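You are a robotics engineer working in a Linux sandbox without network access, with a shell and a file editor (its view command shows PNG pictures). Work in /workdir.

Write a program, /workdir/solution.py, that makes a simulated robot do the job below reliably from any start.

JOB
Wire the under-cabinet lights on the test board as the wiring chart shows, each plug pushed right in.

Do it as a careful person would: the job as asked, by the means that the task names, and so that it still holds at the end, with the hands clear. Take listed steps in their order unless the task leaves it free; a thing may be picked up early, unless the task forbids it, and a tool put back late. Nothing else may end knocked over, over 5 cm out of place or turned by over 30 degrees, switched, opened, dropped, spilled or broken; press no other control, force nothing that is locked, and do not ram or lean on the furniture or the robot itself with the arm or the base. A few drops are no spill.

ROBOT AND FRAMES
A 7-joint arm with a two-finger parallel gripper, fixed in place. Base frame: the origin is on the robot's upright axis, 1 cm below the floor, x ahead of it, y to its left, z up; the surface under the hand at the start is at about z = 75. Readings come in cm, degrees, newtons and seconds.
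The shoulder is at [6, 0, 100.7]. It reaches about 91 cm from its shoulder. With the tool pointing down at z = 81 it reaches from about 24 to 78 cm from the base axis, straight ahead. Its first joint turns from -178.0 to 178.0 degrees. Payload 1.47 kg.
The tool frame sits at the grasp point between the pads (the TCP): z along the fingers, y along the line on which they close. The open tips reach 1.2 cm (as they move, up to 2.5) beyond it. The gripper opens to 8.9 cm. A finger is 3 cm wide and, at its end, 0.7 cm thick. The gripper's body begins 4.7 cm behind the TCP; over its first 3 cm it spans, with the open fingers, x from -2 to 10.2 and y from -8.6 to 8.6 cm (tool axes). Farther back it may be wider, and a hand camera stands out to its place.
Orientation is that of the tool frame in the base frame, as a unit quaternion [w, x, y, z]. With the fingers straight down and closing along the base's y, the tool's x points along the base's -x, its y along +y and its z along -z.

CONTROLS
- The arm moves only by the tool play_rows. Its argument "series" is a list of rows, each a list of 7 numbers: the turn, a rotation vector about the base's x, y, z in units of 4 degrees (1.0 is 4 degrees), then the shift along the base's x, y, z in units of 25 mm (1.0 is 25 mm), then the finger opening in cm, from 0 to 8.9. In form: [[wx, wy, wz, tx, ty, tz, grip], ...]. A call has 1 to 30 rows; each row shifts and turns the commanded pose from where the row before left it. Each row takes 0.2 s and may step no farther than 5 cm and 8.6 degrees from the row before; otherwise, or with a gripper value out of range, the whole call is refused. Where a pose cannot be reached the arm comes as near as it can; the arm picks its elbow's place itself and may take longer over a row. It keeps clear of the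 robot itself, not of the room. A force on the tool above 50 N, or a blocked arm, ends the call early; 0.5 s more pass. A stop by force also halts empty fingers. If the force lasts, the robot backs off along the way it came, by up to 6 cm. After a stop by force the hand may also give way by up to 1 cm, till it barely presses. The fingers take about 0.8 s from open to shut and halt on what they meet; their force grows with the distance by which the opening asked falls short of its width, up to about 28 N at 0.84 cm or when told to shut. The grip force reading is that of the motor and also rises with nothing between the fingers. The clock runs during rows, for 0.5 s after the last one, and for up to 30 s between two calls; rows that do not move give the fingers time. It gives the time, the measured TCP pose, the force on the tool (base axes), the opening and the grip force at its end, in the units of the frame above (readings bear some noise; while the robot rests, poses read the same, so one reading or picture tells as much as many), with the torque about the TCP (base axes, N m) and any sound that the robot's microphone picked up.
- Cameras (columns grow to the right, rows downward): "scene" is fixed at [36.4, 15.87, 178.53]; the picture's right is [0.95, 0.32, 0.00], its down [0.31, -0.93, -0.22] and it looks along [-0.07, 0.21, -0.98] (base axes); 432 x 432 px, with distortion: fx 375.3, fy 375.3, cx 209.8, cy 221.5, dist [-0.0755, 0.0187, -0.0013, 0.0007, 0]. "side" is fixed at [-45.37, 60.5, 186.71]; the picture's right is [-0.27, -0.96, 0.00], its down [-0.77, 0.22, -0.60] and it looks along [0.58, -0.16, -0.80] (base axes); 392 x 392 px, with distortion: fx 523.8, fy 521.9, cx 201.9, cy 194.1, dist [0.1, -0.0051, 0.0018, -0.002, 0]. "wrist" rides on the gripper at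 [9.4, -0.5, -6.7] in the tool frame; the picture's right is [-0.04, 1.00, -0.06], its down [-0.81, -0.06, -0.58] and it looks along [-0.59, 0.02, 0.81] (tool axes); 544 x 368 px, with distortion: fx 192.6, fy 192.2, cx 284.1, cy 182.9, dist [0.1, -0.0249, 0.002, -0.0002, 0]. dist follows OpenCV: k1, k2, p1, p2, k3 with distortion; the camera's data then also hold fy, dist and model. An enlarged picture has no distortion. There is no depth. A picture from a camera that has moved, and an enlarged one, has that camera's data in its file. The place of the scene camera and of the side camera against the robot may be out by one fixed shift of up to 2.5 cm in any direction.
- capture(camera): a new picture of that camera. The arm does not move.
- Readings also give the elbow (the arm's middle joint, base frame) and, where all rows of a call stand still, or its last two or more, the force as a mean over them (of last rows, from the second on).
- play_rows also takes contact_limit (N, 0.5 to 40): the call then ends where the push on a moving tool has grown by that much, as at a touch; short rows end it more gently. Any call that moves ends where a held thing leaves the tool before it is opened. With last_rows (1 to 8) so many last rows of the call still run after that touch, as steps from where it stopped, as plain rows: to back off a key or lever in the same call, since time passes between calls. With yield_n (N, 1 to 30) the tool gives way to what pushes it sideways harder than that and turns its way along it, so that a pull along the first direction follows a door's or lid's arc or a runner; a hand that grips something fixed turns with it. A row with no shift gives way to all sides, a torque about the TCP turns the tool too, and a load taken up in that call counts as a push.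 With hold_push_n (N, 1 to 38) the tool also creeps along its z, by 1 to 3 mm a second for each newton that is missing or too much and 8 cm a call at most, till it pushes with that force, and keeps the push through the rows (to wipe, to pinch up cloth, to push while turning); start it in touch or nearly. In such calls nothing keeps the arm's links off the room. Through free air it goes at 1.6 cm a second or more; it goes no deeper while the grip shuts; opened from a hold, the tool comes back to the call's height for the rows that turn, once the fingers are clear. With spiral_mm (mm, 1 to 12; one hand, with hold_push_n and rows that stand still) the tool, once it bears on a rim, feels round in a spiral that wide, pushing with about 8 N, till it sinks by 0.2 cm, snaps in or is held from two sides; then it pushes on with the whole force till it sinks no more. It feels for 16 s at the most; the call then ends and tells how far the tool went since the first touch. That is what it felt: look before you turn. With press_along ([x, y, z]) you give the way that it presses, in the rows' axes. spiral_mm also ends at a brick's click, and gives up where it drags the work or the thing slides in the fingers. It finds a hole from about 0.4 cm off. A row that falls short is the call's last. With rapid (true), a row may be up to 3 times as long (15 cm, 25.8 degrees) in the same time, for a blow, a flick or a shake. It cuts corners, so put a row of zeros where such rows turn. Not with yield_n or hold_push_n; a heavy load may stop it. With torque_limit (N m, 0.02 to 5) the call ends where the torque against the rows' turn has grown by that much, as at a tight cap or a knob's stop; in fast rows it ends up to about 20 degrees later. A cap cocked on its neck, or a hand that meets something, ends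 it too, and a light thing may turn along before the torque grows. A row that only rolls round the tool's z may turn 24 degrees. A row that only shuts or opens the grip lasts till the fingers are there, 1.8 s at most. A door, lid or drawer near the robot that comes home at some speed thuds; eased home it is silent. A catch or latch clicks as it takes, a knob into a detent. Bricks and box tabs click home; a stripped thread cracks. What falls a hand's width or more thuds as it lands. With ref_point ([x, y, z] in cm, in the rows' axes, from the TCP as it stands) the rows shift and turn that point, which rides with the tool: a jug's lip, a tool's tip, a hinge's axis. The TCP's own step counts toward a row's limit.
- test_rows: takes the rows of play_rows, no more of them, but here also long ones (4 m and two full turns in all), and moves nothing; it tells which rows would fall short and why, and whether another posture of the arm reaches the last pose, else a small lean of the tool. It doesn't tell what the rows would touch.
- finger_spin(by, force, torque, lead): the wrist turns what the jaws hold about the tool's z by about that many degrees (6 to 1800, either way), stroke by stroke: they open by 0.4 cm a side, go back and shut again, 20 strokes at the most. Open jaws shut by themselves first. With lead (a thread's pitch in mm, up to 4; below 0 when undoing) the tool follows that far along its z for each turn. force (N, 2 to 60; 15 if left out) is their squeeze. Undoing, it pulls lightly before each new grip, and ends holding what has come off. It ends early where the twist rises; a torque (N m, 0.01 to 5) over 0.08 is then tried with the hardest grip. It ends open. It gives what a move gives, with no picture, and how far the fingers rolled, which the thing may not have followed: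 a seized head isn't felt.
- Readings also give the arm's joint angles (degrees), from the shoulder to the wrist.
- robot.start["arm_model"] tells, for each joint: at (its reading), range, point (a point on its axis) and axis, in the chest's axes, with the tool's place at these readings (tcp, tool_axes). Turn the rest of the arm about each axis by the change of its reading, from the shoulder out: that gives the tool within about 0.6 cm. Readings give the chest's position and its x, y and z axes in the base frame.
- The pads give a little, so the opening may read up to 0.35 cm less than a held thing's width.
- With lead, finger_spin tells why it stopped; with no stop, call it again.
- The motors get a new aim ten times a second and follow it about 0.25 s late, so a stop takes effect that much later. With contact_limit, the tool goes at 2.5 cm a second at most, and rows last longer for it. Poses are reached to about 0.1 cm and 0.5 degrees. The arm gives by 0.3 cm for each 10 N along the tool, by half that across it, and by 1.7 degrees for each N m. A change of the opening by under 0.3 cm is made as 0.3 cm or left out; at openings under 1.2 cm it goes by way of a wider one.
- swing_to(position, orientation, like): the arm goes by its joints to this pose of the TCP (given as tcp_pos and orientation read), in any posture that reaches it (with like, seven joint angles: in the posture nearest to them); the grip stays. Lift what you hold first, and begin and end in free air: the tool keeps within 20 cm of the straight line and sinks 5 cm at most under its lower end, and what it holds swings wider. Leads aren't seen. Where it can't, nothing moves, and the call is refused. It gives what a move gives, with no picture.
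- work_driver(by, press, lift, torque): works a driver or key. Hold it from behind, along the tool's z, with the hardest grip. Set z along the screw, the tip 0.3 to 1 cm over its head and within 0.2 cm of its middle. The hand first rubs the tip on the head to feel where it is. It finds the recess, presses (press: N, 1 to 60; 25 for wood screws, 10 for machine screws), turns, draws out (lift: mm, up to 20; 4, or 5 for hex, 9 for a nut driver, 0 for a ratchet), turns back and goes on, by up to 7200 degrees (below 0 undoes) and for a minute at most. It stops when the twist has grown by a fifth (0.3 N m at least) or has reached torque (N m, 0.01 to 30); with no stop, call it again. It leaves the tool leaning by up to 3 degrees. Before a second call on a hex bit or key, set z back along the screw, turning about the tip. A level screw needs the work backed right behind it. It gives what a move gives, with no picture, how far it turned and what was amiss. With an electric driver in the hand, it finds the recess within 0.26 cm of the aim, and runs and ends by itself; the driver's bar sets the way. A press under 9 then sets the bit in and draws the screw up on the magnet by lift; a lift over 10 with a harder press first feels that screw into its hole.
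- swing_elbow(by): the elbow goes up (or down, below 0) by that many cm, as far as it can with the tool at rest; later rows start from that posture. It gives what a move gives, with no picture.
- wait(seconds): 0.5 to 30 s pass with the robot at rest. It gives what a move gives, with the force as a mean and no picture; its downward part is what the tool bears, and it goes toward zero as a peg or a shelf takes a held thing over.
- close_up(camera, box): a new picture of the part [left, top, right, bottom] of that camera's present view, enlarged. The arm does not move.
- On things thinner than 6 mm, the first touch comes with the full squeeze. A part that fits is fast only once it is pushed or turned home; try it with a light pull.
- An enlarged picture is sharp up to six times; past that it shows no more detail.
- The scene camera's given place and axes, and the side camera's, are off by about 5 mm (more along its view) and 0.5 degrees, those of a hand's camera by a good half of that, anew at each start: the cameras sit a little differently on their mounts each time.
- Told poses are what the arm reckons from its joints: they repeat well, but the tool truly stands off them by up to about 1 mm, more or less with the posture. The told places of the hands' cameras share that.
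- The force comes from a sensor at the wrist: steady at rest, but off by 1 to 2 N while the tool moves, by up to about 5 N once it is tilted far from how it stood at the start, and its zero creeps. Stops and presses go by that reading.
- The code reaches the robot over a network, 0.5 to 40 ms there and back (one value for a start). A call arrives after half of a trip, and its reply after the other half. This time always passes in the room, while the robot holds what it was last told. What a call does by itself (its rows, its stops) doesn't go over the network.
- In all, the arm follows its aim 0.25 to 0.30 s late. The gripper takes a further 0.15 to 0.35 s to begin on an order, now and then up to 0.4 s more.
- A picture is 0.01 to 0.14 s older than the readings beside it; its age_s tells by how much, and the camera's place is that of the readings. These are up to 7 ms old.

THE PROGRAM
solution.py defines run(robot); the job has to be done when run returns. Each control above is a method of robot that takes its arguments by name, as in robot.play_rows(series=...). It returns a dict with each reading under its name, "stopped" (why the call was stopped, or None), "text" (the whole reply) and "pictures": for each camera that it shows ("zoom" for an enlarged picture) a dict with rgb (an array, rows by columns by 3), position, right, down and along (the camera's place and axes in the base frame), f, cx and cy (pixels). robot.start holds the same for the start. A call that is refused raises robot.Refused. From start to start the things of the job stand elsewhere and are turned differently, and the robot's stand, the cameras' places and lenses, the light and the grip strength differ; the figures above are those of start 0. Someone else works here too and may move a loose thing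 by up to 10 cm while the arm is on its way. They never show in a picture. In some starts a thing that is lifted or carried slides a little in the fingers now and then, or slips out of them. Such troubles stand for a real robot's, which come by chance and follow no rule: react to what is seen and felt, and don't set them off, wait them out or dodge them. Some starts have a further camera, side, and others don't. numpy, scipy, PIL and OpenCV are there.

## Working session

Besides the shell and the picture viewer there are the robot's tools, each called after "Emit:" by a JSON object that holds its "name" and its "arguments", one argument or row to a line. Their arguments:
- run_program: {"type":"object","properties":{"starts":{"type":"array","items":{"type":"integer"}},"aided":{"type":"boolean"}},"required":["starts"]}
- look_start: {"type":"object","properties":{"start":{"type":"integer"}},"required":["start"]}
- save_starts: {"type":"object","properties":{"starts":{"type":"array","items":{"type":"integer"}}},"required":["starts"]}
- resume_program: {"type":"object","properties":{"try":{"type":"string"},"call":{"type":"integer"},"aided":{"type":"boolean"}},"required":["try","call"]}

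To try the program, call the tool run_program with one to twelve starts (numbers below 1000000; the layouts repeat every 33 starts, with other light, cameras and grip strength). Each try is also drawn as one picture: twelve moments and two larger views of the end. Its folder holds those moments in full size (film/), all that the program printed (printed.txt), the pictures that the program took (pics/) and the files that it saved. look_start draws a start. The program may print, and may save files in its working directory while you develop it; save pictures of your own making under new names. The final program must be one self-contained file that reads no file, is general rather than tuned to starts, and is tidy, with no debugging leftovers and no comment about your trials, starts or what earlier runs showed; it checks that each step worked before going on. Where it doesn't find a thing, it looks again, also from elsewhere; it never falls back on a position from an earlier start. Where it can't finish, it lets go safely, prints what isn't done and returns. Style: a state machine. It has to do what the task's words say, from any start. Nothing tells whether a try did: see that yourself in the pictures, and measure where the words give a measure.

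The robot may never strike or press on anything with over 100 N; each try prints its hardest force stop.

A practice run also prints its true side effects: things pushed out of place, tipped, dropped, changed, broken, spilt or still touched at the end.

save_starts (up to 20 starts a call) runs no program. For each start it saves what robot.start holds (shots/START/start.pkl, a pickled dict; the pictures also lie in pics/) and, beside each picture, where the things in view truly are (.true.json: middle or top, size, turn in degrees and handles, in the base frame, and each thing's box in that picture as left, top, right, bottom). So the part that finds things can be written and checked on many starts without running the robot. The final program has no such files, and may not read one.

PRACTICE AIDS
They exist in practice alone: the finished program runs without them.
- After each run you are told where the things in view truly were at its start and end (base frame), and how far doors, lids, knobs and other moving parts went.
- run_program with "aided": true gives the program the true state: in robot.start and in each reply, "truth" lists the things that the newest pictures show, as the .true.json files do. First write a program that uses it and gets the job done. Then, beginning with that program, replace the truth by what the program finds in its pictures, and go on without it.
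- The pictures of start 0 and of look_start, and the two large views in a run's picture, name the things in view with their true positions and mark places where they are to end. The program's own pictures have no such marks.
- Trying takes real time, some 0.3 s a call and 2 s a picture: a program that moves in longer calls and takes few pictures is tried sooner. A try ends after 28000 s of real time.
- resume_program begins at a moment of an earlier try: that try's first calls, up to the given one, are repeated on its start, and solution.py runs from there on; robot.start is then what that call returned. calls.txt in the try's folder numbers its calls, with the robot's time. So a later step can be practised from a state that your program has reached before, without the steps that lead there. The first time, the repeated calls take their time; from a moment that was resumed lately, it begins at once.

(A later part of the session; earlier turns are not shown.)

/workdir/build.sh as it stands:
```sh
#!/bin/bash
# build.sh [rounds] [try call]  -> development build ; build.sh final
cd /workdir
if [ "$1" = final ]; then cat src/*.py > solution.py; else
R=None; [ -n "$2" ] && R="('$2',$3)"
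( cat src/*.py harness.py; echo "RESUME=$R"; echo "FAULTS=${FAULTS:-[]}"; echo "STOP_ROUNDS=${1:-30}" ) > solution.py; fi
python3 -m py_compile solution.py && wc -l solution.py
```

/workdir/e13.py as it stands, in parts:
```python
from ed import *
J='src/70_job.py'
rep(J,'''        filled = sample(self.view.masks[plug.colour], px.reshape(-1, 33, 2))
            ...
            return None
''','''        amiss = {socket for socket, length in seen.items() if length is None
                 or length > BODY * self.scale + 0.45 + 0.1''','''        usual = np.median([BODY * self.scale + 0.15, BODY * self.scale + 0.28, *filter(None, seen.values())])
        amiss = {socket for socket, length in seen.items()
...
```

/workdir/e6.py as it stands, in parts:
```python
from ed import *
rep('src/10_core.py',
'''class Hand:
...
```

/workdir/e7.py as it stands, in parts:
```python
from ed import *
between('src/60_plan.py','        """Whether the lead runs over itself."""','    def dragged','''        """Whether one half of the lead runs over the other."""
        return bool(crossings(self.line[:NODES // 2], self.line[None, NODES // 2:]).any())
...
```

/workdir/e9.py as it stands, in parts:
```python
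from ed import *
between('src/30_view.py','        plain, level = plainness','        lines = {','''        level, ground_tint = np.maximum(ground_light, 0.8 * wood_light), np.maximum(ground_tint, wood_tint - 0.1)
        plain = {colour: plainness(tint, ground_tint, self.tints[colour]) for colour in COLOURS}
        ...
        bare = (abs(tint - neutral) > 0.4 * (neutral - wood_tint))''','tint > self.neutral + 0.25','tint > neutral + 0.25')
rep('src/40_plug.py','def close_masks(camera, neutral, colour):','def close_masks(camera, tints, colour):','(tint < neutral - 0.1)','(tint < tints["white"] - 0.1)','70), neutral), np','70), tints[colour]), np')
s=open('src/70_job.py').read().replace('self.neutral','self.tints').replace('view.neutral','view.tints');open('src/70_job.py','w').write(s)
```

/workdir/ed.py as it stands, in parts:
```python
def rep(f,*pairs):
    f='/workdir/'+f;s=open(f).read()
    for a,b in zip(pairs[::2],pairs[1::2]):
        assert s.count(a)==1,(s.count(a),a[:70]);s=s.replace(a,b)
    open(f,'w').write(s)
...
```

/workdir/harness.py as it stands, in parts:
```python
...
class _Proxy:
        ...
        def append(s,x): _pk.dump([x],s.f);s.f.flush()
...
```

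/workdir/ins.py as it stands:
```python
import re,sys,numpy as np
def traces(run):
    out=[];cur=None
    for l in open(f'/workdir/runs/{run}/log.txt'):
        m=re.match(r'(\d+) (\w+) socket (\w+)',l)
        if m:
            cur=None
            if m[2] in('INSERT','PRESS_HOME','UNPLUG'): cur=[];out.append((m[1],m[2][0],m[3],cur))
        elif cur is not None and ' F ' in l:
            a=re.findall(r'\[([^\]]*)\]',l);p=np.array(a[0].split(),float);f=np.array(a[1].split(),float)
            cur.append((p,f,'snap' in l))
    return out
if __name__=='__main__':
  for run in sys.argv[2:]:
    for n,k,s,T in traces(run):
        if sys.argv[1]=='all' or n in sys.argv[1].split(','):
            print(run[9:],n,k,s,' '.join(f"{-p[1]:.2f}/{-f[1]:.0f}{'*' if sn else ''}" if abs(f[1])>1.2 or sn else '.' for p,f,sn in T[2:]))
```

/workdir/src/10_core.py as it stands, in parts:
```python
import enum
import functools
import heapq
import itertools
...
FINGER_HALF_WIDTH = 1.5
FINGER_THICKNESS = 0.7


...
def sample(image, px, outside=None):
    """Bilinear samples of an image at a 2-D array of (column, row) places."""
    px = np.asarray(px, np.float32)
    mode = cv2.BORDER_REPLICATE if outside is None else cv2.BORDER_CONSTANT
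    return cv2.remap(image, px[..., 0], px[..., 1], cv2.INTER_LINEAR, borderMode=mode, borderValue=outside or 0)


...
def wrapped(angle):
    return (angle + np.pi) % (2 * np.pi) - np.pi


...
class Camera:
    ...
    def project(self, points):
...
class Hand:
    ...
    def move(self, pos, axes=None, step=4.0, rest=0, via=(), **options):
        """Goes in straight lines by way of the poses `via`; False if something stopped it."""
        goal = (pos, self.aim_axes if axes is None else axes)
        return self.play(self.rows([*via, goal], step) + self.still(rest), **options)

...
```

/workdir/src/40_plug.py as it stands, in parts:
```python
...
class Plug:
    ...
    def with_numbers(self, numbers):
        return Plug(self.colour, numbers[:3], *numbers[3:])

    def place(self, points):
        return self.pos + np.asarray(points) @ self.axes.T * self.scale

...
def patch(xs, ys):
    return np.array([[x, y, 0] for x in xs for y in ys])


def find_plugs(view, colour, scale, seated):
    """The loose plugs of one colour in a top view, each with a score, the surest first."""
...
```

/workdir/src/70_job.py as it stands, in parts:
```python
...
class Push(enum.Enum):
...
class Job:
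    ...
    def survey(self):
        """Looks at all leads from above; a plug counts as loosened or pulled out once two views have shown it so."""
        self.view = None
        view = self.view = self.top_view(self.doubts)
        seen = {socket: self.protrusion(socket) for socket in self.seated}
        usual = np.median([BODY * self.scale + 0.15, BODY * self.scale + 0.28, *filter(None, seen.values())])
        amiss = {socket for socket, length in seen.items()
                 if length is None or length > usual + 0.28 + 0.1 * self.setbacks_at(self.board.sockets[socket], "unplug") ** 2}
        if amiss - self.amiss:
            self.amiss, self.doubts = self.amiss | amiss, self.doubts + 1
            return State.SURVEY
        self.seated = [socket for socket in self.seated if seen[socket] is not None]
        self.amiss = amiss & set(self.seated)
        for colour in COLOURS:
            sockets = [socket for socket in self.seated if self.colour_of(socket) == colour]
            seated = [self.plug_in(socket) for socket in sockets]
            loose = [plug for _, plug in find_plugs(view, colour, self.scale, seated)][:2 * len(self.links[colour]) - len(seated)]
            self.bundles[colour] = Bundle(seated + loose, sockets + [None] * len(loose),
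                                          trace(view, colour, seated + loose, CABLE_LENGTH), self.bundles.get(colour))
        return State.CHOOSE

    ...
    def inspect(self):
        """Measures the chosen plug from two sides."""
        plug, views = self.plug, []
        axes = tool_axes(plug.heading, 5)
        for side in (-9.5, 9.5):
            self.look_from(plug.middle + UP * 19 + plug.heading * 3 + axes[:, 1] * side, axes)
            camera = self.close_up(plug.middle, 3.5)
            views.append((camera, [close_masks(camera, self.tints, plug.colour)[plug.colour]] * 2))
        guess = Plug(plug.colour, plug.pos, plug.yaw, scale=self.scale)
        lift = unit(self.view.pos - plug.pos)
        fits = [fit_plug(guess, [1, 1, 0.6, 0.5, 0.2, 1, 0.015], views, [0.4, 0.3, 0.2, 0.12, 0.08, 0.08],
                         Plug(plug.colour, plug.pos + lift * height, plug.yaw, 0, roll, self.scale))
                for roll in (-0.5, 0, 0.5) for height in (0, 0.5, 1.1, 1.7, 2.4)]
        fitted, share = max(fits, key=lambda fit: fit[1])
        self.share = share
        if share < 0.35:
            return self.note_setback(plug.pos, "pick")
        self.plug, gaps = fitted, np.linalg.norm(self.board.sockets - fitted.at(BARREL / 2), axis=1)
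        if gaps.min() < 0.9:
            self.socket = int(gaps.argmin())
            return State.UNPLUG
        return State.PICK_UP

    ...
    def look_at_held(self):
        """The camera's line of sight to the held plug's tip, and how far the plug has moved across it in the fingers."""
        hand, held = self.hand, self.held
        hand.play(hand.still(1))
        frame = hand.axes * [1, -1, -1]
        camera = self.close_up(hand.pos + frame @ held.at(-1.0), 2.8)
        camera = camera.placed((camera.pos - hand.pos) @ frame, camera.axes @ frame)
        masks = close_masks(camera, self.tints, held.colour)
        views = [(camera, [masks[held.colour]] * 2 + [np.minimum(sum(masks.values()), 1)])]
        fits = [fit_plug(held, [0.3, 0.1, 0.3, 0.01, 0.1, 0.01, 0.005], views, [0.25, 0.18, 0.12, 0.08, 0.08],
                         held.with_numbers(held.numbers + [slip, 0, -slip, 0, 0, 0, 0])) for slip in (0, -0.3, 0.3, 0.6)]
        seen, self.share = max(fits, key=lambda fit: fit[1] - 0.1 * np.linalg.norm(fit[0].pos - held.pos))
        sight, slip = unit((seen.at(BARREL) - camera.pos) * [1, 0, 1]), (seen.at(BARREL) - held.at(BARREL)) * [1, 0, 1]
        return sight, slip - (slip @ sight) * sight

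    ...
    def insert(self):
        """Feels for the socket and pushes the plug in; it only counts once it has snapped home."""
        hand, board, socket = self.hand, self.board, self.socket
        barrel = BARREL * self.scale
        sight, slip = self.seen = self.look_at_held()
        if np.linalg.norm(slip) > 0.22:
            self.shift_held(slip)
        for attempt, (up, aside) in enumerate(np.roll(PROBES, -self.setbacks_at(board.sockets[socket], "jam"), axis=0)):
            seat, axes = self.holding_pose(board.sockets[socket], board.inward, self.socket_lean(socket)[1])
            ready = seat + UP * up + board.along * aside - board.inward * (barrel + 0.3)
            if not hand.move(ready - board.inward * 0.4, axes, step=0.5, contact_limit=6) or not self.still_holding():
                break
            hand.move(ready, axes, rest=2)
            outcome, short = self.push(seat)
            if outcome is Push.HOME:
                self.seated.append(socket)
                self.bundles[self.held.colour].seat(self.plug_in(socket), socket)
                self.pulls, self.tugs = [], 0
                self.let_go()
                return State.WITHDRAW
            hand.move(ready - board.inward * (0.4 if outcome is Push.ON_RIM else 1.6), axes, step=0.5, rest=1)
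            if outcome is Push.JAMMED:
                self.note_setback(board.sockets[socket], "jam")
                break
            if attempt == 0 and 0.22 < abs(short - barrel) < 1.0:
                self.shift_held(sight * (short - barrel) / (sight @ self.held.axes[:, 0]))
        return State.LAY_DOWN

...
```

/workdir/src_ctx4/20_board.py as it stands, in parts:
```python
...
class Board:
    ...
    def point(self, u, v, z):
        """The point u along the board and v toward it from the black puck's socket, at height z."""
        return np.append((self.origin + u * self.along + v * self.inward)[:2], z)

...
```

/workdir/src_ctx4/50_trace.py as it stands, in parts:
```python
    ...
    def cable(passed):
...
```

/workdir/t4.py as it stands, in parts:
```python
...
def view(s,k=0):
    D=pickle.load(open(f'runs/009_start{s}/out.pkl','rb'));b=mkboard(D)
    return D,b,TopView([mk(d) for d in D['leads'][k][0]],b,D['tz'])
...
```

```bash
cd /workdir && cat harness.py; cat ed.py; cat seq.py; awk 'length>130' src/*.py | wc -l; awk 'length>120' src/*.py | wc -l; python3 -m pyflakes --version
```

```text
# ======== development harness (not part of the solution)
import pickle as _pk, time as _tm, os as _os, traceback as _tb
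_LOG=open('log.txt','w'); np.set_printoptions(precision=2,suppress=True,linewidth=220)
def _log(*a): print(*a,file=_LOG,flush=True)
_SKIP=('time','tcp_pos','orientation','wrist_force','wrist_torque','finger_gap','finger_force','joint angles','elbow','chest position','chest axes',"joints allow a turn about the tool's z of")
class _Proxy:
    def __init__(s,robot): s.r=robot;s.start=robot.start;s.Refused=robot.Refused;s.n=0;s.job=None;s.truth=[]
    def __getattr__(s,name):
        def call(**k):
            r=getattr(s.r,name)(**k);s.n+=1;j=s.job
            if name=='close_up':
                if r.get('truth'): s.truth.append(r['truth'])
            elif j is not None and j.links is not None and 'tcp_pos' in r:
                b=j.board;F=np.array([b.along,b.inward,UP]);p=np.array(r['tcp_pos'])
                ex=[l[:110] for l in r['text'].split('\n') if l.split(':')[0] not in _SKIP and 'mean force' not in l]
                _log('   ',s.n,r['time'],np.append(b.flat(p),p[2]-j.table_z),'F',np.round(F@r['wrist_force'],1),'g',r['finger_gap'],r['finger_force'],*ex,*([np.round(r['joint angles'])] if 'reach' in r['text'] else []))
            return r
        return call
def _plain(x):
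    if isinstance(x,(Plug,Lead,Board,Camera,Bundle)): return ('__obj__',type(x).__name__,{k:_plain(v) for k,v in x.__dict__.items() if k not in ('sightings','rgb','masks','light','table','shown','tape')})
    if isinstance(x,dict): return {k:_plain(v) for k,v in x.items()}
    if isinstance(x,(list,tuple)): return type(x)(_plain(v) for v in x)
    return x
def _unplain(x):
    if isinstance(x,tuple) and len(x)==3 and isinstance(x[0],str) and x[0]=='__obj__':
        o=object.__new__(globals()[x[1]]);o.__dict__.update(_unplain(x[2]));return o
    if isinstance(x,dict): return {k:_unplain(v) for k,v in x.items()}
    if isinstance(x,(list,tuple)): return type(x)(_unplain(v) for v in x)
    return x
def run(robot):
    px=_Proxy(robot);state=State.FIND_BOARD
    if RESUME:
        px.start=_pk.load(open(f'/workdir/runs/{RESUME[0]}/start.pkl','rb'));px.n=RESUME[1]
    _pk.dump(px.start,open('start.pkl','wb'))
    job=px.job=Job(px)
    if RESUME:
        f=open(f'/workdir/runs/{RESUME[0]}/states.pkl','rb')
        while True:
            S=_pk.load(f)[0]
            if S['n']==RESUME[1]: break
        job.__dict__.update(_unplain(S['job']));state=State[S['state']];h=job.hand;h.reading=robot.start;h.aim_pos,h.aim_axes,h.grip=S['hand']
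    class _St:
        f=open('states.pkl','wb')
        def append(s,x): _pk.dump([x],s.f);s.f.flush()
    states=_St();last=None;seq=[];shots=[]
    cu=job.close_up
    def close_up(*a):
        c=cu(*a);shots.append((px.n,_plain(c),job.hand.pos,job.hand.axes,px.truth[-1] if px.truth else None));return c
    job.close_up=close_up
    todo=list(FAULTS)
    def inject(state):
        if not todo or todo[0][0]!=state.name or len(job.seated)<todo[0][1]: return
        _,_,kind,arg=todo.pop(0);h=job.hand;_log('FAULT',kind,arg)
        if kind in ('weak','slip'):
            op=Job.push
            def push(self,seat):
                Job.push=op;inw=self.board.inward
                h.move(h.aim_pos+inw*((seat-h.pos)@inw-0.2),step=0.15,contact_limit=arg);h.play(h.still(2))
                if kind=='weak': return Push.HOME,0.0
                h.move(h.pos);h.set_grip(1.8);h.move(h.pos+UP*3);h.set_grip(0);h.grip=0;self.held=self.held
                om=h.move;h.move=lambda *a,**k:(h.__dict__.pop('move'),True)[1]
                return Push.JAMMED,0.0
            Job.push=push
        if kind=='suspect': job.suspects.add(job.seated[arg])
        if kind=='drop': h.set_grip(2.0);h.set_grip(0)
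        if kind=='slide': job.held=Plug(job.held.colour,job.held.pos+arg[:3],0.0,job.held.tilt+np.radians(arg[3]),scale=job.scale)
        if kind=='moved': job.plug=job.plug.with_numbers(job.plug.numbers+np.append(arg,np.zeros(7-len(arg))))
    try:
        while state is not None:
            states.append(dict(n=px.n,state=state.name,job=_plain({k:(set(v) if isinstance(v,set) else v) for k,v in job.__dict__.items() if k not in ('robot','hand','close_up')}),hand=(job.hand.aim_pos,job.hand.aim_axes,job.hand.grip),truth=px.truth,shots=shots))
            px.truth=[];shots=[];t0=_tm.process_time();was=state
            inject(state)
            _log(px.n,state.name,'socket',job.socket,'t',job.hand.reading['time'])
            state=job.step(state) if hasattr(job,'step') else getattr(job,state.value)()
            seq.append({'SURVEY':' s','CHOOSE':'','PULL_FREE':'F','INSPECT':'i','PICK_UP':'p','CARRY':'c','INSERT':f'{job.socket}','PRESS_HOME':'H','UNPLUG':'U','LAY_DOWN':'L'}.get(was.name,'' if was.name[:4] in ('FIND','READ','FEEL','FINI') else was.name))
            b=job.board
            if was.name=='FIND_SOCKETS': _log('  =',b.unsure(),np.bincount([s[3] for s in b.sightings]),b.misses.max(),b.flat(SHOULDER),job.table_z)
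            if was.name=='FEEL_TABLE': _log('  =',job.table_z,job.scale,job.links,[job.socket_lean(s) for s in range(12)])
            if was.name=='SURVEY':
                last=px.truth
                cv2.imwrite(f'top{px.n:04d}.jpg',job.view.rgb[...,::-1],[cv2.IMWRITE_JPEG_QUALITY,95,cv2.IMWRITE_JPEG_SAMPLING_FACTOR,cv2.IMWRITE_JPEG_SAMPLING_FACTOR_444])
                _log('  =',job.seated,np.array([(job.protrusion(s) or 0)-BODY*job.scale for s in job.seated]),[(len(B.plugs),len(B.pairings[0][1]),np.round([p[0] for p in B.pairings[:3]],1)) for B in job.bundles.values()],'cpu',round(_tm.process_time()-t0,1),__import__('resource').getrusage(0).ru_maxrss//1024,'MB')
            if was.name=='CHOOSE' and state.name in ('INSPECT','PULL_FREE'): _log('  =',job.move,b.flat(job.plug.pos),'hind',round(hindrances(job.leads,*job.move).max(),1),round(job.trouble(job.leads),1),'cpu',round(_tm.process_time()-t0,1))
            if was.name=='INSPECT': _log('  =',b.flat(job.plug.pos),round(job.plug.pos[2]-job.table_z,2),np.degrees([wrapped(job.plug.yaw-bearing(b.inward)),job.plug.tilt,job.plug.roll]),'share',round(getattr(job,'share',0),2))
            if was.name=='PICK_UP' and job.held: _log('  =',job.held.pos,np.degrees(job.held.tilt))
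            if was.name=='INSERT' and hasattr(job,'seen'): _log('  =',job.seen[1],round(job.share,2))
            if was.name=='PULL_FREE': _log('  =',job.pulls,'cpu',round(_tm.process_time()-t0,1))
            if job.rounds>STOP_ROUNDS: break
    except Exception: print(_tb.format_exc()[-700:])
    states.append(dict(n=px.n,state='END',job=_plain({k:v for k,v in job.__dict__.items() if k not in ('robot','hand','close_up')}),truth=px.truth,shots=shots))
    if last:
        b=job.board;pairs=set();dep={}
        for T in last:
            for i,t in enumerate(T[:len(T)-2]):
                if t['name'].endswith('lead') and all('plug' in x['name'] for x in T[i+1:i+3]):
                    so=[]
                    for x in T[i+1:i+3]:
                        d=np.array(x['centre'])-b.sockets+b.inward*1.215*job.scale;k=int(np.linalg.norm(d,axis=1).argmin())
                        so.append(k if np.linalg.norm(d[k])<1 else -1);dep[k]=round(float(d[k]@b.inward),1)
                    pairs.add(tuple(sorted(so)))
        _log('RESULT',sorted(pairs),'depth',min(dep.values()),max(dep.values()))

def rep(f,*pairs):
    f='/workdir/'+f;s=open(f).read()
    for a,b in zip(pairs[::2],pairs[1::2]):
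        assert s.count(a)==1,(s.count(a),a[:70]);s=s.replace(a,b)
    open(f,'w').write(s)
def between(f,a,b,new):
    f='/workdir/'+f;s=open(f).read();assert s.count(a)==1,(s.count(a),a);i=s.index(a);j=s.index(b,i+1) if b else len(s)
    open(f,'w').write(s[:i]+new+s[j:])
import re,sys,glob,numpy as np
from ins import traces
for d in sorted(glob.glob(f'/workdir/runs/{sys.argv[1]}*'),key=lambda d:int(d.split('start')[-1])):
    run=d.split('/')[-1];T={n:t for n,k,s,t in traces(run)};out='';k=0;L=open(d+'/log.txt').read().split('\n');st=None;mem=''
    for l in L:
        m=re.match(r'(\d+) (\w+) socket (\w+)',l)
        if m:
            st=m[2]
            if st=='SURVEY': out+=f' [{k}]';k+=1
            if st=='INSERT':
                t=T[m[1]];f=np.array([-x[1][1]>5 for x in t],int);tries=(np.diff(f)>0).sum()
                out+=m[3]+"'"*(tries-1)+('' if any(x[2] for x in t) else '!')
            if st=='WITHDRAW': n0=int(m[1])
            if st=='SURVEY' and prev=='WITHDRAW' and int(m[1])-n0>2: out+=f'W{int(m[1])-n0}'
            prev=st
            out+={'PULL_FREE':'F','INSPECT':'i','PICK_UP':'p','CARRY':'c','PRESS_HOME':'H','UNPLUG':'U','LAY_DOWN':'L'}.get(st,'')
        elif st=='SURVEY' and l.startswith('  ='):
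            for c,(n,a) in zip('bw',re.findall(r'\((\d+), \d+, array\(\[([^\]]*)\]',l)):
                a=np.array(a.split(','),float)
                if int(n)!=(4 if c=='b' else 8): out+=f'<{c}#{n}>'
                elif len(a)>1 and (a[1]-a[0]<6 or a[0]>5): out+=f'<{c}{a[0]:.0f},{a[1]:.0f}>'
            if 'MB' in l: mem=l.split('cpu')[1]
    if L[-2].startswith('RESULT'): mem+=' '+L[-2][7:].replace('[(0, 1), (2, 4), (3, 6), (5, 9), (7, 10), (8, 11)]','OK')
    mem=re.sub(r'\((0, 1|2, 4|3, 6|5, 9|7, 10|8, 11)\),? ?','+',mem)
    print(run[4:],out.replace('ipc',''),mem)
12
53
python3.13: No module named pyflakes
```

```bash
cd /workdir && cp -r src src_ctx5 && python3 - <<'E'
from ed import *
rep('src/70_job.py',"        self.share = share\n","",
"seen, self.share = max(fits","seen, _ = max(fits",
"sight, slip = self.seen = self.look_at_held()","sight, slip = self.look_at_held()")
E
grep -n '.\{121,\}' src/*.py | sed 's/^src\///' ; python3 - <<'E'
import ast,re
s=''.join(open(f).read() for f in sorted(__import__('glob').glob('/workdir/src/*.py')))
t=ast.parse(s)
names=[n.name for n in ast.walk(t) if isinstance(n,(ast.FunctionDef,ast.ClassDef))]+[x.id for n in t.body if isinstance(n,ast.Assign) for x in ast.walk(n.targets[0]) if isinstance(x,ast.Name)]
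print('unused',[n for n in names if len(re.findall(r'\b'+n+r'\b',s))<2])
attrs={n.attr for n in ast.walk(t) if isinstance(n,ast.Attribute) and isinstance(n.ctx,ast.Store)}
loads={n.attr for n in ast.walk(t) if isinstance(n,ast.Attribute) and isinstance(n.ctx,ast.Load)}
print('attrs never read',attrs-loads)
for f in ast.walk(t):
    if isinstance(f,ast.FunctionDef):
        st={n.id for n in ast.walk(f) if isinstance(n,ast.Name) and isinstance(n.ctx,ast.Store)}|{a.arg for a in f.args.args}
        ld={n.id for n in ast.walk(f) if isinstance(n,ast.Name) and isinstance(n.ctx,ast.Load)}
        if st-ld-{'_','self'}: print(f.name,st-ld-{'_','self'})
for m in ('enum','functools','heapq','itertools','ndi','least_squares','linear_sum_assignment','dijkstra','cKDTree','Rotation'): print(m,len(re.findall(r'\b'+m+r'\b',s)),end='; ')
E
```

```text
10_core.py:217:        via = [(self.aim_pos + share * (pos - self.aim_pos), turn(UP, share * spin) @ self.aim_axes) for share in (1 / 3, 2 / 3)]
20_board.py:160:            return np.concatenate([sideways.ravel() / 0.03, in_depth / 0.1, (x[:4] - self.first_guess) / [4, 4, 2, 0.03],
20_board.py:161:                                   x[4:6] / [0.02, 0.05], x[6:9] / 0.3, x[9:12] / 0.006, x[12:] / np.tile([0.2, 0.3, 0.06], 12)])
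20_board.py:163:        start = np.concatenate([self.origin, [np.arctan2(self.along[1], self.along[0]), 0, 0], self.mount, np.zeros(36)])
25_chart.py:23:        shape = cv2.resize(np.float32(labels[top:top + height, left:left + width] == label), (24, 24), interpolation=cv2.INTER_AREA)
25_chart.py:38:    fitting = (abs(boxes[:, 2:] * cell - 1.1) < 0.45).all(1) & (abs((boxes[:, :2] + boxes[:, 2:] / 2) * cell - 3) < 1.6).all(1)
30_view.py:52:            warp = cv2.getPerspectiveTransform(np.float32(corners), np.float32(self.project(camera.on_plane(corners, self.level))))
30_view.py:57:        u, v = np.meshgrid(AREA[0, 0] + np.arange(self.size[0]) * CELL, AREA[1, 1] - np.arange(self.size[1]) * CELL, sparse=True)
30_view.py:76:        self.edges = (gaps_u[gaps_u < -25].max(initial=AREA[0, 0]) + 0.2, gaps_u[gaps_u > 45].min(initial=AREA[1, 0]) - 0.3,
30_view.py:81:        dark, bright = (plain["black"] > 0.6) & (self.light < 0.8 * level), (plain["white"] > 0.7) & (self.light > 0.9 * level)
30_view.py:82:        by_black = ramp(cv2.blur(np.float32(dark), (41, 41)) / (cv2.blur(np.float32(bright), (41, 41)) + 0.02), 1.5, 3.0)
40_plug.py:71:        shown = [all(cv2.pointPolygonTest(hull, tuple(p + 3 * n), False) < 0 for hull in hulls) for p, n in zip(px, outward)]
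40_plug.py:127:    mask = np.maximum(mask, 0.6 * beside_bulk * cv2.dilate(view.masks[COLOURS[colour == "black"]], disc(2)), dtype=np.float32)
40_plug.py:135:    around = np.vstack([patch((-1, -0.5, 0, 0.5, 1), (-1.1, -0.8, 0.8, 1.1)), patch((-2.3, -1.8, 1.6, 2.0), (-0.5, 0.5))])
40_plug.py:140:        scores.append(2 * sample(mask, places[:, None] + inside @ spin).mean(1) - sample(mask, places[:, None] + around @ spin).mean(1))
40_plug.py:149:        plug, share = fit_plug(guess, [0.5, 0.5, 0.01, 0.3, 0.01, 0.1, 0.02], [(view, [mask, mask])], [0.35, 0.25, 0.16])
40_plug.py:151:                                for xs in (np.linspace(-2.2, -0.4, 5), np.linspace(0.3, 0.8, 5), np.linspace(-3.3, -2.8, 5)))
40_plug.py:154:        tail = sample(leads, view.project(plug.place(patch((-4.2, -4.6), np.linspace(-0.6, 0.6, 9)))).reshape(2, 9, 2)).max(1).mean()
50_trace.py:13:    ring = np.vstack([sample(mask, part[:, None] + spokes * 0.6 / CELL) for part in np.array_split(px, len(px) // 30000 + 1)])
50_trace.py:15:    lone = ((filled != np.roll(filled, 1, axis=1)).sum(1) == 4) & (np.linalg.norm(filled @ spokes, axis=1) < 0.6 * filled.sum(1))
50_trace.py:30:            across = unit(np.gradient(ndi.gaussian_filter1d(line, 1.0, axis=0, mode="nearest"), axis=0)) @ [[0, -1], [1, 0]]
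50_trace.py:48:        total = cost[i] + stiffness / stride * (wrapped(last - heading[i]) ** 2 + wrapped(bearing(-ways[goal]) - last) ** 2)
50_trace.py:61:        keys = ((cells.astype(int) @ [7919, 1299709, 104729] + source[:, None] * 611953 + grain) % len(cheapest)).ravel()
50_trace.py:68:        source, heading, cost, paid = source[parent], headings.ravel()[better], costs[better], paid[parent] + tolls.ravel()[better]
50_trace.py:96:    smooth = np.linalg.solve(np.diag(weights) + 20 * second.T @ second + 2000 * third.T @ third, weights[:, None] * points)
50_trace.py:132:    worth = np.array([run_along(piece)[-1] * (0.2 + 0.8 * sample(table, piece[None] / CELL).mean()) for piece in pieces])
50_trace.py:148:        routes = [r for r in routes_from(first, len(plugs), pieces, links, length + 5) if r[2][-1] > first and r[1] > length - 10]
50_trace.py:150:        choices = [(passed[-1], np.bincount((np.array(passed[1:-1:2], int) - len(plugs)) // 2, minlength=len(pieces)), *cable(passed))
50_trace.py:152:        choices += [(last, 0, 20.0, guessed_cable(plugs[first], plugs[last], length)) for last in range(first + 1, len(plugs))
50_trace.py:191:        table = np.reshape([min(cost(a, b), cost(a, b[::-1])) for a in pairs for b in later_pairs], (len(pairs), len(later_pairs)))
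60_plan.py:44:        """The shapes that the lead, a springy rod with friction, goes through as the nodes `held` are taken to `goal`."""
60_plan.py:61:                wish[held] = start + share * (end - start) + (self.line[held] - start) @ turn(UP, share * spin)[:2, :2].T - line[held]
60_plan.py:65:                                    (drag[:, None] * wish + bending @ (set_curve * normals(line) - second @ line)).ravel()
60_plan.py:118:    detours = [min([max(low - SOCKET_SPACING[s], SOCKET_SPACING[s] - high, 0) for s in lead.sockets if s is not None], default=0)
60_plan.py:130:                if socket not in taken and (partner not in taken if len(lead.loose_ends) == 2 else partner in lead.sockets):
60_plan.py:147:        price[(own | [bool({socket, partner} & set(shape.sockets)) for shape in shapes]) & (np.arange(len(shapes)) != before)] = np.inf
60_plan.py:155:            return [(int(owners[before]), int(end), int(socket)) for before, _, end, socket, _ in moves[orders[costs.argmin()]]]
70_job.py:7:    (-1, 0, [[4, 5], [6, 7], [8]]), (-1, 28, [[4, 5], [6, 7], [8]]), (-1, 15, [[3]]), (-1, 20, [[1, 2]]), (-1, 20, [[0]]),
70_job.py:109:        return hand.move(goal, hand.axes, via=[(hand.pos + UP * min(lack / 2, 3), hand.axes)], step=0.8, contact_limit=4)
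70_job.py:243:        merit = np.minimum(sample(room, view.project(spots)[None])[0], 3.5) - 0.02 * np.linalg.norm(spots - board.sockets[5], axis=1)
70_job.py:262:                    and hand.move(slack - leaning[:, 2] * 16, leaning, step=0.8, contact_limit=5) and self.rise(CLEAR_HEIGHT))
70_job.py:287:                 if length is None or length > usual + 0.28 + 0.1 * self.setbacks_at(self.board.sockets[socket], "unplug") ** 2}
70_job.py:296:            loose = [plug for _, plug in find_plugs(view, colour, self.scale, seated)][:2 * len(self.links[colour]) - len(seated)]
70_job.py:338:            return 25 * risk(index, end, socket) + 2 * self.setbacks_at(front, "pick") + 3 * self.setbacks_at(front, "pull")
70_job.py:391:        cost += (0.08 * lean[0] if lean else 6) + 2.5 * max(0, -heading @ self.board.inward[:2]) + leads[index].crossed()
70_job.py:405:            gaps = cKDTree(other.beads[other.beads[:, 3] > 0.9, :2]).query(np.linspace(spot, spot + shift, 12)[:, :2])[0]
70_job.py:416:        holds = [hold for end in near for nodes in np.array_split(range(-2, 22), 6) for hold in self.holds_on(*end, nodes)[:1]]
70_job.py:434:            if any(self.lower_onto(spot, axes, opening) < (0.45 if node < 3 else 0.15) for opening in (1.9, 2.8 if node < 3 else 1.3)):
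70_job.py:517:        """The camera's line of sight to the held plug's tip, and how far the plug has moved across it in the fingers."""
70_job.py:526:                         held.with_numbers(held.numbers + [slip, 0, -slip, 0, 0, 0, 0])) for slip in (0, -0.3, 0.3, 0.6)]
70_job.py:542:            if outcome is not Push.HOME and push > 10 and short > 0.45 and touches and touches[0] - short < 0.007 * push:
70_job.py:587:        spots = [board.point(SOCKET_SPACING[socket] + u, v, self.table_z + BODY_HALF) for u in range(-8, 9) for v in range(-16, -5)]
70_job.py:588:        spot = max(spots, key=lambda s: min(cables.query(s[:2])[0], self.room_at(s), 4) - 0.05 * np.linalg.norm(s - hand.pos))
unused ['FINGER_THICKNESS']
attrs never read set()
enum 6; functools 1; heapq 3; itertools 6; ndi 10; least_squares 3; linear_sum_assignment 2; dijkstra 3; cKDTree 9; Rotation 11; 
```

```bash
cd /workdir && python3 - <<'E'
from ed import *
import glob,ast
rep('src/10_core.py','import enum\nimport functools\n','''"""Wires the under-cabinet lights on the test board as the wiring chart shows.

The robot measures the sockets and reads the chart. Then, round by round, it looks at the leads from above,
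follows each cable from plug to plug, takes the plug that is best taken next and pushes it in till it snaps home.
Every round checks the plugs that are in. Lengths are in cm, in the base frame.
"""
import enum
''','FINGER_THICKNESS = 0.7\n','')
rep('src/60_plan.py','"""The shapes that the lead, a springy rod with friction, goes through as the nodes `held` are taken to `goal`."""','"""The shapes of the lead, a springy rod with friction, while the nodes `held` are taken to `goal`."""')
rep('src/70_job.py','''"""The camera's line of sight to the held plug's tip, and how far the plug has moved across it in the fingers."""''','''"""The line of sight to the held plug's tip, and how far the plug has slid across it in the fingers."""''')
def dump(): return ast.dump(ast.parse(''.join(open(f).read() for f in sorted(glob.glob('/workdir/src/*.py')))))
before=dump()
def wrap(f,start,at,paren=None):
    """break the line that contains `start` before `at`; paren: text after which an opening bracket is put"""
    p='/workdir/src/'+f;L=open(p).read().split('\n');I=[i for i,l in enumerate(L) if start in l and len(l)>120];assert len(I)==1,(start,I)
    l=L[I[0]]
    if paren:
        k=l.index(paren)+len(paren);l=l[:k]+'('+l[k:]+')'
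    assert l.count(at)==1,(at,l)
    k=l.index(at);st=[]
    for j,c in enumerate(l[:k]):
        if c in '([{': st.append(j)
        if c in ')]}' and st: st.pop()
    ind=st[-1]+1 if st else len(l)-len(l.lstrip())
    L[I[0]]=l[:k].rstrip()+'\n'+' '*ind+l[k:];open(p,'w').write('\n'.join(L))
wrap('10_core.py','via = [','for share')
rep('src/20_board.py','''in_depth / 0.1, (x[:4] - self.first_guess) / [4, 4, 2, 0.03],
                                   x[4:6] / [0.02, 0.05], x[6:9]''','''in_depth / 0.1,
                                   (x[:4] - self.first_guess) / [4, 4, 2, 0.03], x[4:6] / [0.02, 0.05],
                                   x[6:9]''')
wrap('20_board.py','start = np','self.mount, np')
wrap('25_chart.py','shape = cv2.resize','interpolation')
wrap('25_chart.py','fitting =','& (abs((','fitting = ')
wrap('30_view.py','warp =','np.float32(self.project')
wrap('30_view.py','u, v =','AREA[1, 1]')
wrap('30_view.py','self.edges =','gaps_u[gaps_u > 45]')
wrap('30_view.py','dark, bright','(plain["white"]','dark, bright = ')
wrap('30_view.py','by_black =','/ (cv2')
wrap('40_plug.py','shown = [','for p, n')
wrap('40_plug.py','mask = np.max','dtype')
wrap('40_plug.py','around =','patch((-2.3')
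wrap('40_plug.py','scores.append','- sample')
wrap('40_plug.py','plug, share =','[(view')
wrap('40_plug.py','for xs in','np.linspace(-3.3')
wrap('40_plug.py','tail =','.reshape')
wrap('50_trace.py','ring =','for part')
wrap('50_trace.py','lone = ((','& (np.lin','lone = ')
wrap('50_trace.py','across =','@ [[','across = ')
wrap('50_trace.py','total = cost','+ wrapped(bearing')
wrap('50_trace.py','keys =','% len')
wrap('50_trace.py','source, heading, cost, paid =','paid[parent]','cost, paid = ')
wrap('50_trace.py','smooth = np','weights[:, None]')
wrap('50_trace.py','worth =','for piece')
wrap('50_trace.py','routes = [r','if r[2]')
rep('src/50_trace.py','''        choices = [(passed[-1], np.bincount((np.array(passed[1:-1:2], int) - len(plugs)) // 2, minlength=len(pieces)), *cable(passed))
                   for _, _, passed in routes[:60]]''','''        choices = [(passed[-1], np.bincount((np.array(passed[1:-1:2], int) - len(plugs)) // 2, minlength=len(pieces)),
                    *cable(passed)) for _, _, passed in routes[:60]]''','''length)) for last in range(first + 1, len(plugs))
''','''length))
                    for last in range(first + 1, len(plugs))
''')
wrap('50_trace.py','table = np.reshape','(len(pairs)')
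wrap('60_plan.py','wish[held] =','+ (self.line','wish[held] = ')
wrap('60_plan.py','(drag[:, None] * wish','+ bending')
wrap('60_plan.py','detours =','for s in')
wrap('60_plan.py','if socket not in taken','else partner')
wrap('60_plan.py','price[(own','& (np.arange')
wrap('60_plan.py','return [(int(owners','for before')
wrap('70_job.py','return hand.move(goal','step=0.8')
wrap('70_job.py','merit =','- 0.02','merit = ')
wrap('70_job.py','and hand.move(slack -','and self.rise')
rep('src/70_job.py','''        amiss = {socket for socket, length in seen.items()
                 if length is None or length''','''        amiss = {socket for socket, length in seen.items() if length is None
                 or length''','''    (-1, 0, [[4, 5], [6, 7], [8]]), (-1, 28, [[4, 5], [6, 7], [8]]), (-1, 15, [[3]]), (-1, 20, [[1, 2]]), (-1, 20, [[0]]),
''','''    (-1, 0, [[4, 5], [6, 7], [8]]), (-1, 28, [[4, 5], [6, 7], [8]]), (-1, 15, [[3]]),
    (-1, 20, [[1, 2]]), (-1, 20, [[0]]),
''','''            if outcome is not Push.HOME and push > 10 and short > 0.45 and touches and touches[0] - short < 0.007 * push:
''','''            if (outcome is not Push.HOME and push > 10 and short > 0.45
                    and touches and touches[0] - short < 0.007 * push):
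''')
wrap('70_job.py','return 25 * risk','+ 2 * self','return ')
wrap('70_job.py','cost += (0.08','+ leads[index]','cost += ')
wrap('70_job.py','holds = [hold for','for hold in')
wrap('70_job.py','if any(self.lower_onto','for opening')
wrap('70_job.py','held.with_numbers(held.numbers + [slip','for slip')
wrap('70_job.py','spots = [board.point(SOCKET','for u in')
wrap('70_job.py','spot = max(spots','- 0.05')
assert dump()==before; print('same syntax tree')
rep('src/70_job.py','''            loose = [plug for _, plug in find_plugs(view, colour, self.scale, seated)][:2 * len(self.links[colour]) - len(seated)]
''','''            count = 2 * len(self.links[colour]) - len(seated)
            loose = [plug for _, plug in find_plugs(view, colour, self.scale, seated)][:count]
''','''            gaps = cKDTree(other.beads[other.beads[:, 3] > 0.9, :2]).query(np.linspace(spot, spot + shift, 12)[:, :2])[0]
''','''            tall = cKDTree(other.beads[other.beads[:, 3] > 0.9, :2])
            gaps = tall.query(np.linspace(spot, spot + shift, 12)[:, :2])[0]
''','''0, 0, 0, 0]))
                         for slip''','''0, 0, 0, 0]))
                for slip''')
rep('src/40_plug.py','''        tail = sample(leads, view.project(plug.place(patch((-4.2, -4.6), np.linspace(-0.6, 0.6, 9))))
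                      .reshape(2, 9, 2)).max(1).mean()
''','''        behind = view.project(plug.place(patch((-4.2, -4.6), np.linspace(-0.6, 0.6, 9))))
        tail = sample(leads, behind.reshape(2, 9, 2)).max(1).mean()
''')
rep('src/30_view.py','''        dark, bright = ((plain["black"] > 0.6) & (self.light < 0.8 * level),
                        (plain["white"] > 0.7) & (self.light > 0.9 * level))
''','''        dark = (plain["black"] > 0.6) & (self.light < 0.8 * level)
        bright = (plain["white"] > 0.7) & (self.light > 0.9 * level)
''')
E
awk 'length>120' src/*.py; diff -r src_ctx5 src | grep '^>' | cut -c1-130 | head -130
```

```text
same syntax tree
> """Wires the under-cabinet lights on the test board as the wiring chart shows.
> 
> The robot measures the sockets and reads the chart. Then, round by round, it looks at the leads from above,
> follows each cable from plug to plug, takes the plug that is best taken next and pushes it in till it snaps home.
> Every round checks the plugs that are in. Lengths are in cm, in the base frame.
> """
>         via = [(self.aim_pos + share * (pos - self.aim_pos), turn(UP, share * spin) @ self.aim_axes)
>                for share in (1 / 3, 2 / 3)]
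>             return np.concatenate([sideways.ravel() / 0.03, in_depth / 0.1,
>                                    (x[:4] - self.first_guess) / [4, 4, 2, 0.03], x[4:6] / [0.02, 0.05],
>                                    x[6:9] / 0.3, x[9:12] / 0.006, x[12:] / np.tile([0.2, 0.3, 0.06], 12)])
>         start = np.concatenate([self.origin, [np.arctan2(self.along[1], self.along[0]), 0, 0],
>                                 self.mount, np.zeros(36)])
>         shape = cv2.resize(np.float32(labels[top:top + height, left:left + width] == label), (24, 24),
>                            interpolation=cv2.INTER_AREA)
>     fitting = ((abs(boxes[:, 2:] * cell - 1.1) < 0.45).all(1)
>                & (abs((boxes[:, :2] + boxes[:, 2:] / 2) * cell - 3) < 1.6).all(1))
>             warp = cv2.getPerspectiveTransform(np.float32(corners),
>                                                np.float32(self.project(camera.on_plane(corners, self.level))))
>         u, v = np.meshgrid(AREA[0, 0] + np.arange(self.size[0]) * CELL,
>                            AREA[1, 1] - np.arange(self.size[1]) * CELL, sparse=True)
>         self.edges = (gaps_u[gaps_u < -25].max(initial=AREA[0, 0]) + 0.2,
>                       gaps_u[gaps_u > 45].min(initial=AREA[1, 0]) - 0.3,
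>         dark = (plain["black"] > 0.6) & (self.light < 0.8 * level)
>         bright = (plain["white"] > 0.7) & (self.light > 0.9 * level)
>         by_black = ramp(cv2.blur(np.float32(dark), (41, 41))
>                         / (cv2.blur(np.float32(bright), (41, 41)) + 0.02), 1.5, 3.0)
>         shown = [all(cv2.pointPolygonTest(hull, tuple(p + 3 * n), False) < 0 for hull in hulls)
>                  for p, n in zip(px, outward)]
>     mask = np.maximum(mask, 0.6 * beside_bulk * cv2.dilate(view.masks[COLOURS[colour == "black"]], disc(2)),
>                       dtype=np.float32)
>     around = np.vstack([patch((-1, -0.5, 0, 0.5, 1), (-1.1, -0.8, 0.8, 1.1)),
>                         patch((-2.3, -1.8, 1.6, 2.0), (-0.5, 0.5))])
>         scores.append(2 * sample(mask, places[:, None] + inside @ spin).mean(1)
>                       - sample(mask, places[:, None] + around @ spin).mean(1))
>         plug, share = fit_plug(guess, [0.5, 0.5, 0.01, 0.3, 0.01, 0.1, 0.02],
>                                [(view, [mask, mask])], [0.35, 0.25, 0.16])
>                                 for xs in (np.linspace(-2.2, -0.4, 5), np.linspace(0.3, 0.8, 5),
>                                            np.linspace(-3.3, -2.8, 5)))
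>         behind = view.project(plug.place(patch((-4.2, -4.6), np.linspace(-0.6, 0.6, 9))))
>         tail = sample(leads, behind.reshape(2, 9, 2)).max(1).mean()
>     ring = np.vstack([sample(mask, part[:, None] + spokes * 0.6 / CELL)
>                       for part in np.array_split(px, len(px) // 30000 + 1)])
>     lone = (((filled != np.roll(filled, 1, axis=1)).sum(1) == 4)
>             & (np.linalg.norm(filled @ spokes, axis=1) < 0.6 * filled.sum(1)))
>             across = (unit(np.gradient(ndi.gaussian_filter1d(line, 1.0, axis=0, mode="nearest"), axis=0))
>                       @ [[0, -1], [1, 0]])
>         total = cost[i] + stiffness / stride * (wrapped(last - heading[i]) ** 2
>                                                 + wrapped(bearing(-ways[goal]) - last) ** 2)
>         keys = ((cells.astype(int) @ [7919, 1299709, 104729] + source[:, None] * 611953 + grain)
>                 % len(cheapest)).ravel()
>         source, heading, cost, paid = (source[parent], headings.ravel()[better], costs[better],
>                                        paid[parent] + tolls.ravel()[better])
>     smooth = np.linalg.solve(np.diag(weights) + 20 * second.T @ second + 2000 * third.T @ third,
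>                              weights[:, None] * points)
>     worth = np.array([run_along(piece)[-1] * (0.2 + 0.8 * sample(table, piece[None] / CELL).mean())
>                       for piece in pieces])
>         routes = [r for r in routes_from(first, len(plugs), pieces, links, length + 5)
>                   if r[2][-1] > first and r[1] > length - 10]
>         choices = [(passed[-1], np.bincount((np.array(passed[1:-1:2], int) - len(plugs)) // 2, minlength=len(pieces)),
>                     *cable(passed)) for _, _, passed in routes[:60]]
>         choices += [(last, 0, 20.0, guessed_cable(plugs[first], plugs[last], length))
>                     for last in range(first + 1, len(plugs))
>         table = np.reshape([min(cost(a, b), cost(a, b[::-1])) for a in pairs for b in later_pairs],
>                            (len(pairs), len(later_pairs)))
>         """The shapes of the lead, a springy rod with friction, while the nodes `held` are taken to `goal`."""
>                 wish[held] = (start + share * (end - start)
>                               + (self.line[held] - start) @ turn(UP, share * spin)[:2, :2].T - line[held])
>                                     (drag[:, None] * wish
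>                                      + bending @ (set_curve * normals(line) - second @ line)).ravel()
>     detours = [min([max(low - SOCKET_SPACING[s], SOCKET_SPACING[s] - high, 0)
>                     for s in lead.sockets if s is not None], default=0)
>                 if socket not in taken and (partner not in taken if len(lead.loose_ends) == 2
>                                             else partner in lead.sockets):
>         price[(own | [bool({socket, partner} & set(shape.sockets)) for shape in shapes])
>               & (np.arange(len(shapes)) != before)] = np.inf
>             return [(int(owners[before]), int(end), int(socket))
>                     for before, _, end, socket, _ in moves[orders[costs.argmin()]]]
>     (-1, 0, [[4, 5], [6, 7], [8]]), (-1, 28, [[4, 5], [6, 7], [8]]), (-1, 15, [[3]]),
>     (-1, 20, [[1, 2]]), (-1, 20, [[0]]),
>         return hand.move(goal, hand.axes, via=[(hand.pos + UP * min(lack / 2, 3), hand.axes)],
>                          step=0.8, contact_limit=4)
>         merit = (np.minimum(sample(room, view.project(spots)[None])[0], 3.5)
>                  - 0.02 * np.linalg.norm(spots - board.sockets[5], axis=1))
>                     and hand.move(slack - leaning[:, 2] * 16, leaning, step=0.8, contact_limit=5)
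>                     and self.rise(CLEAR_HEIGHT))
>         amiss = {socket for socket, length in seen.items() if length is None
>                  or length > usual + 0.28 + 0.1 * self.setbacks_at(self.board.sockets[socket], "unplug") ** 2}
>             count = 2 * len(self.links[colour]) - len(seated)
>             loose = [plug for _, plug in find_plugs(view, colour, self.scale, seated)][:count]
>             return (25 * risk(index, end, socket)
>                     + 2 * self.setbacks_at(front, "pick") + 3 * self.setbacks_at(front, "pull"))
>         cost += ((0.08 * lean[0] if lean else 6) + 2.5 * max(0, -heading @ self.board.inward[:2])
>                  + leads[index].crossed())
>             tall = cKDTree(other.beads[other.beads[:, 3] > 0.9, :2])
>             gaps = tall.query(np.linspace(spot, spot + shift, 12)[:, :2])[0]
>         holds = [hold for end in near for nodes in np.array_split(range(-2, 22), 6)
>                  for hold in self.holds_on(*end, nodes)[:1]]
>             if any(self.lower_onto(spot, axes, opening) < (0.45 if node < 3 else 0.15)
>                    for opening in (1.9, 2.8 if node < 3 else 1.3)):
>         """The line of sight to the held plug's tip, and how far the plug has slid across it in the fingers."""
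>                          held.with_numbers(held.numbers + [slip, 0, -slip, 0, 0, 0, 0]))
>                 for slip in (0, -0.3, 0.3, 0.6)]
>         seen, _ = max(fits, key=lambda fit: fit[1] - 0.1 * np.linalg.norm(fit[0].pos - held.pos))
>             if (outcome is not Push.HOME and push > 10 and short > 0.45
>                     and touches and touches[0] - short < 0.007 * push):
>         sight, slip = self.look_at_held()
>         spots = [board.point(SOCKET_SPACING[socket] + u, v, self.table_z + BODY_HALF)
>                  for u in range(-8, 9) for v in range(-16, -5)]
>         spot = max(spots, key=lambda s: min(cables.query(s[:2])[0], self.room_at(s), 4)
>                    - 0.05 * np.linalg.norm(s - hand.pos))
```

```bash
cd /workdir && grep -h "^FAULTS" runs/024*/solution.py 2>/dev/null | head -1; grep -h FAULT runs/024*73/log.txt; FAULTS="[('INSERT',2,'weak',4),('INSERT',7,'weak',8),('INSERT',11,'weak',6)]" ./build.sh 45
```

```text
FAULTS=[('INSERT',0,'weak',5),('CHOOSE',2,'suspect',0),('INSERT',3,'slip',5),('INSERT',5,'slide',[-0.3,0,0.3,12]),('INSERT',7,'drop',0),('INSERT',9,'slide',[0,0,-0.25,-12]),('INSERT',11,'weak',6),('CHOOSE',12,'suspect',4)]
FAULT weak 5
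FAULT suspect 0
FAULT slip 5
FAULT slide [-0.3, 0, 0.3, 12]
FAULT drop 0
FAULT slide [0, 0, -0.25, -12]
FAULT weak 6
FAULT suspect 4
1911 solution.py
```

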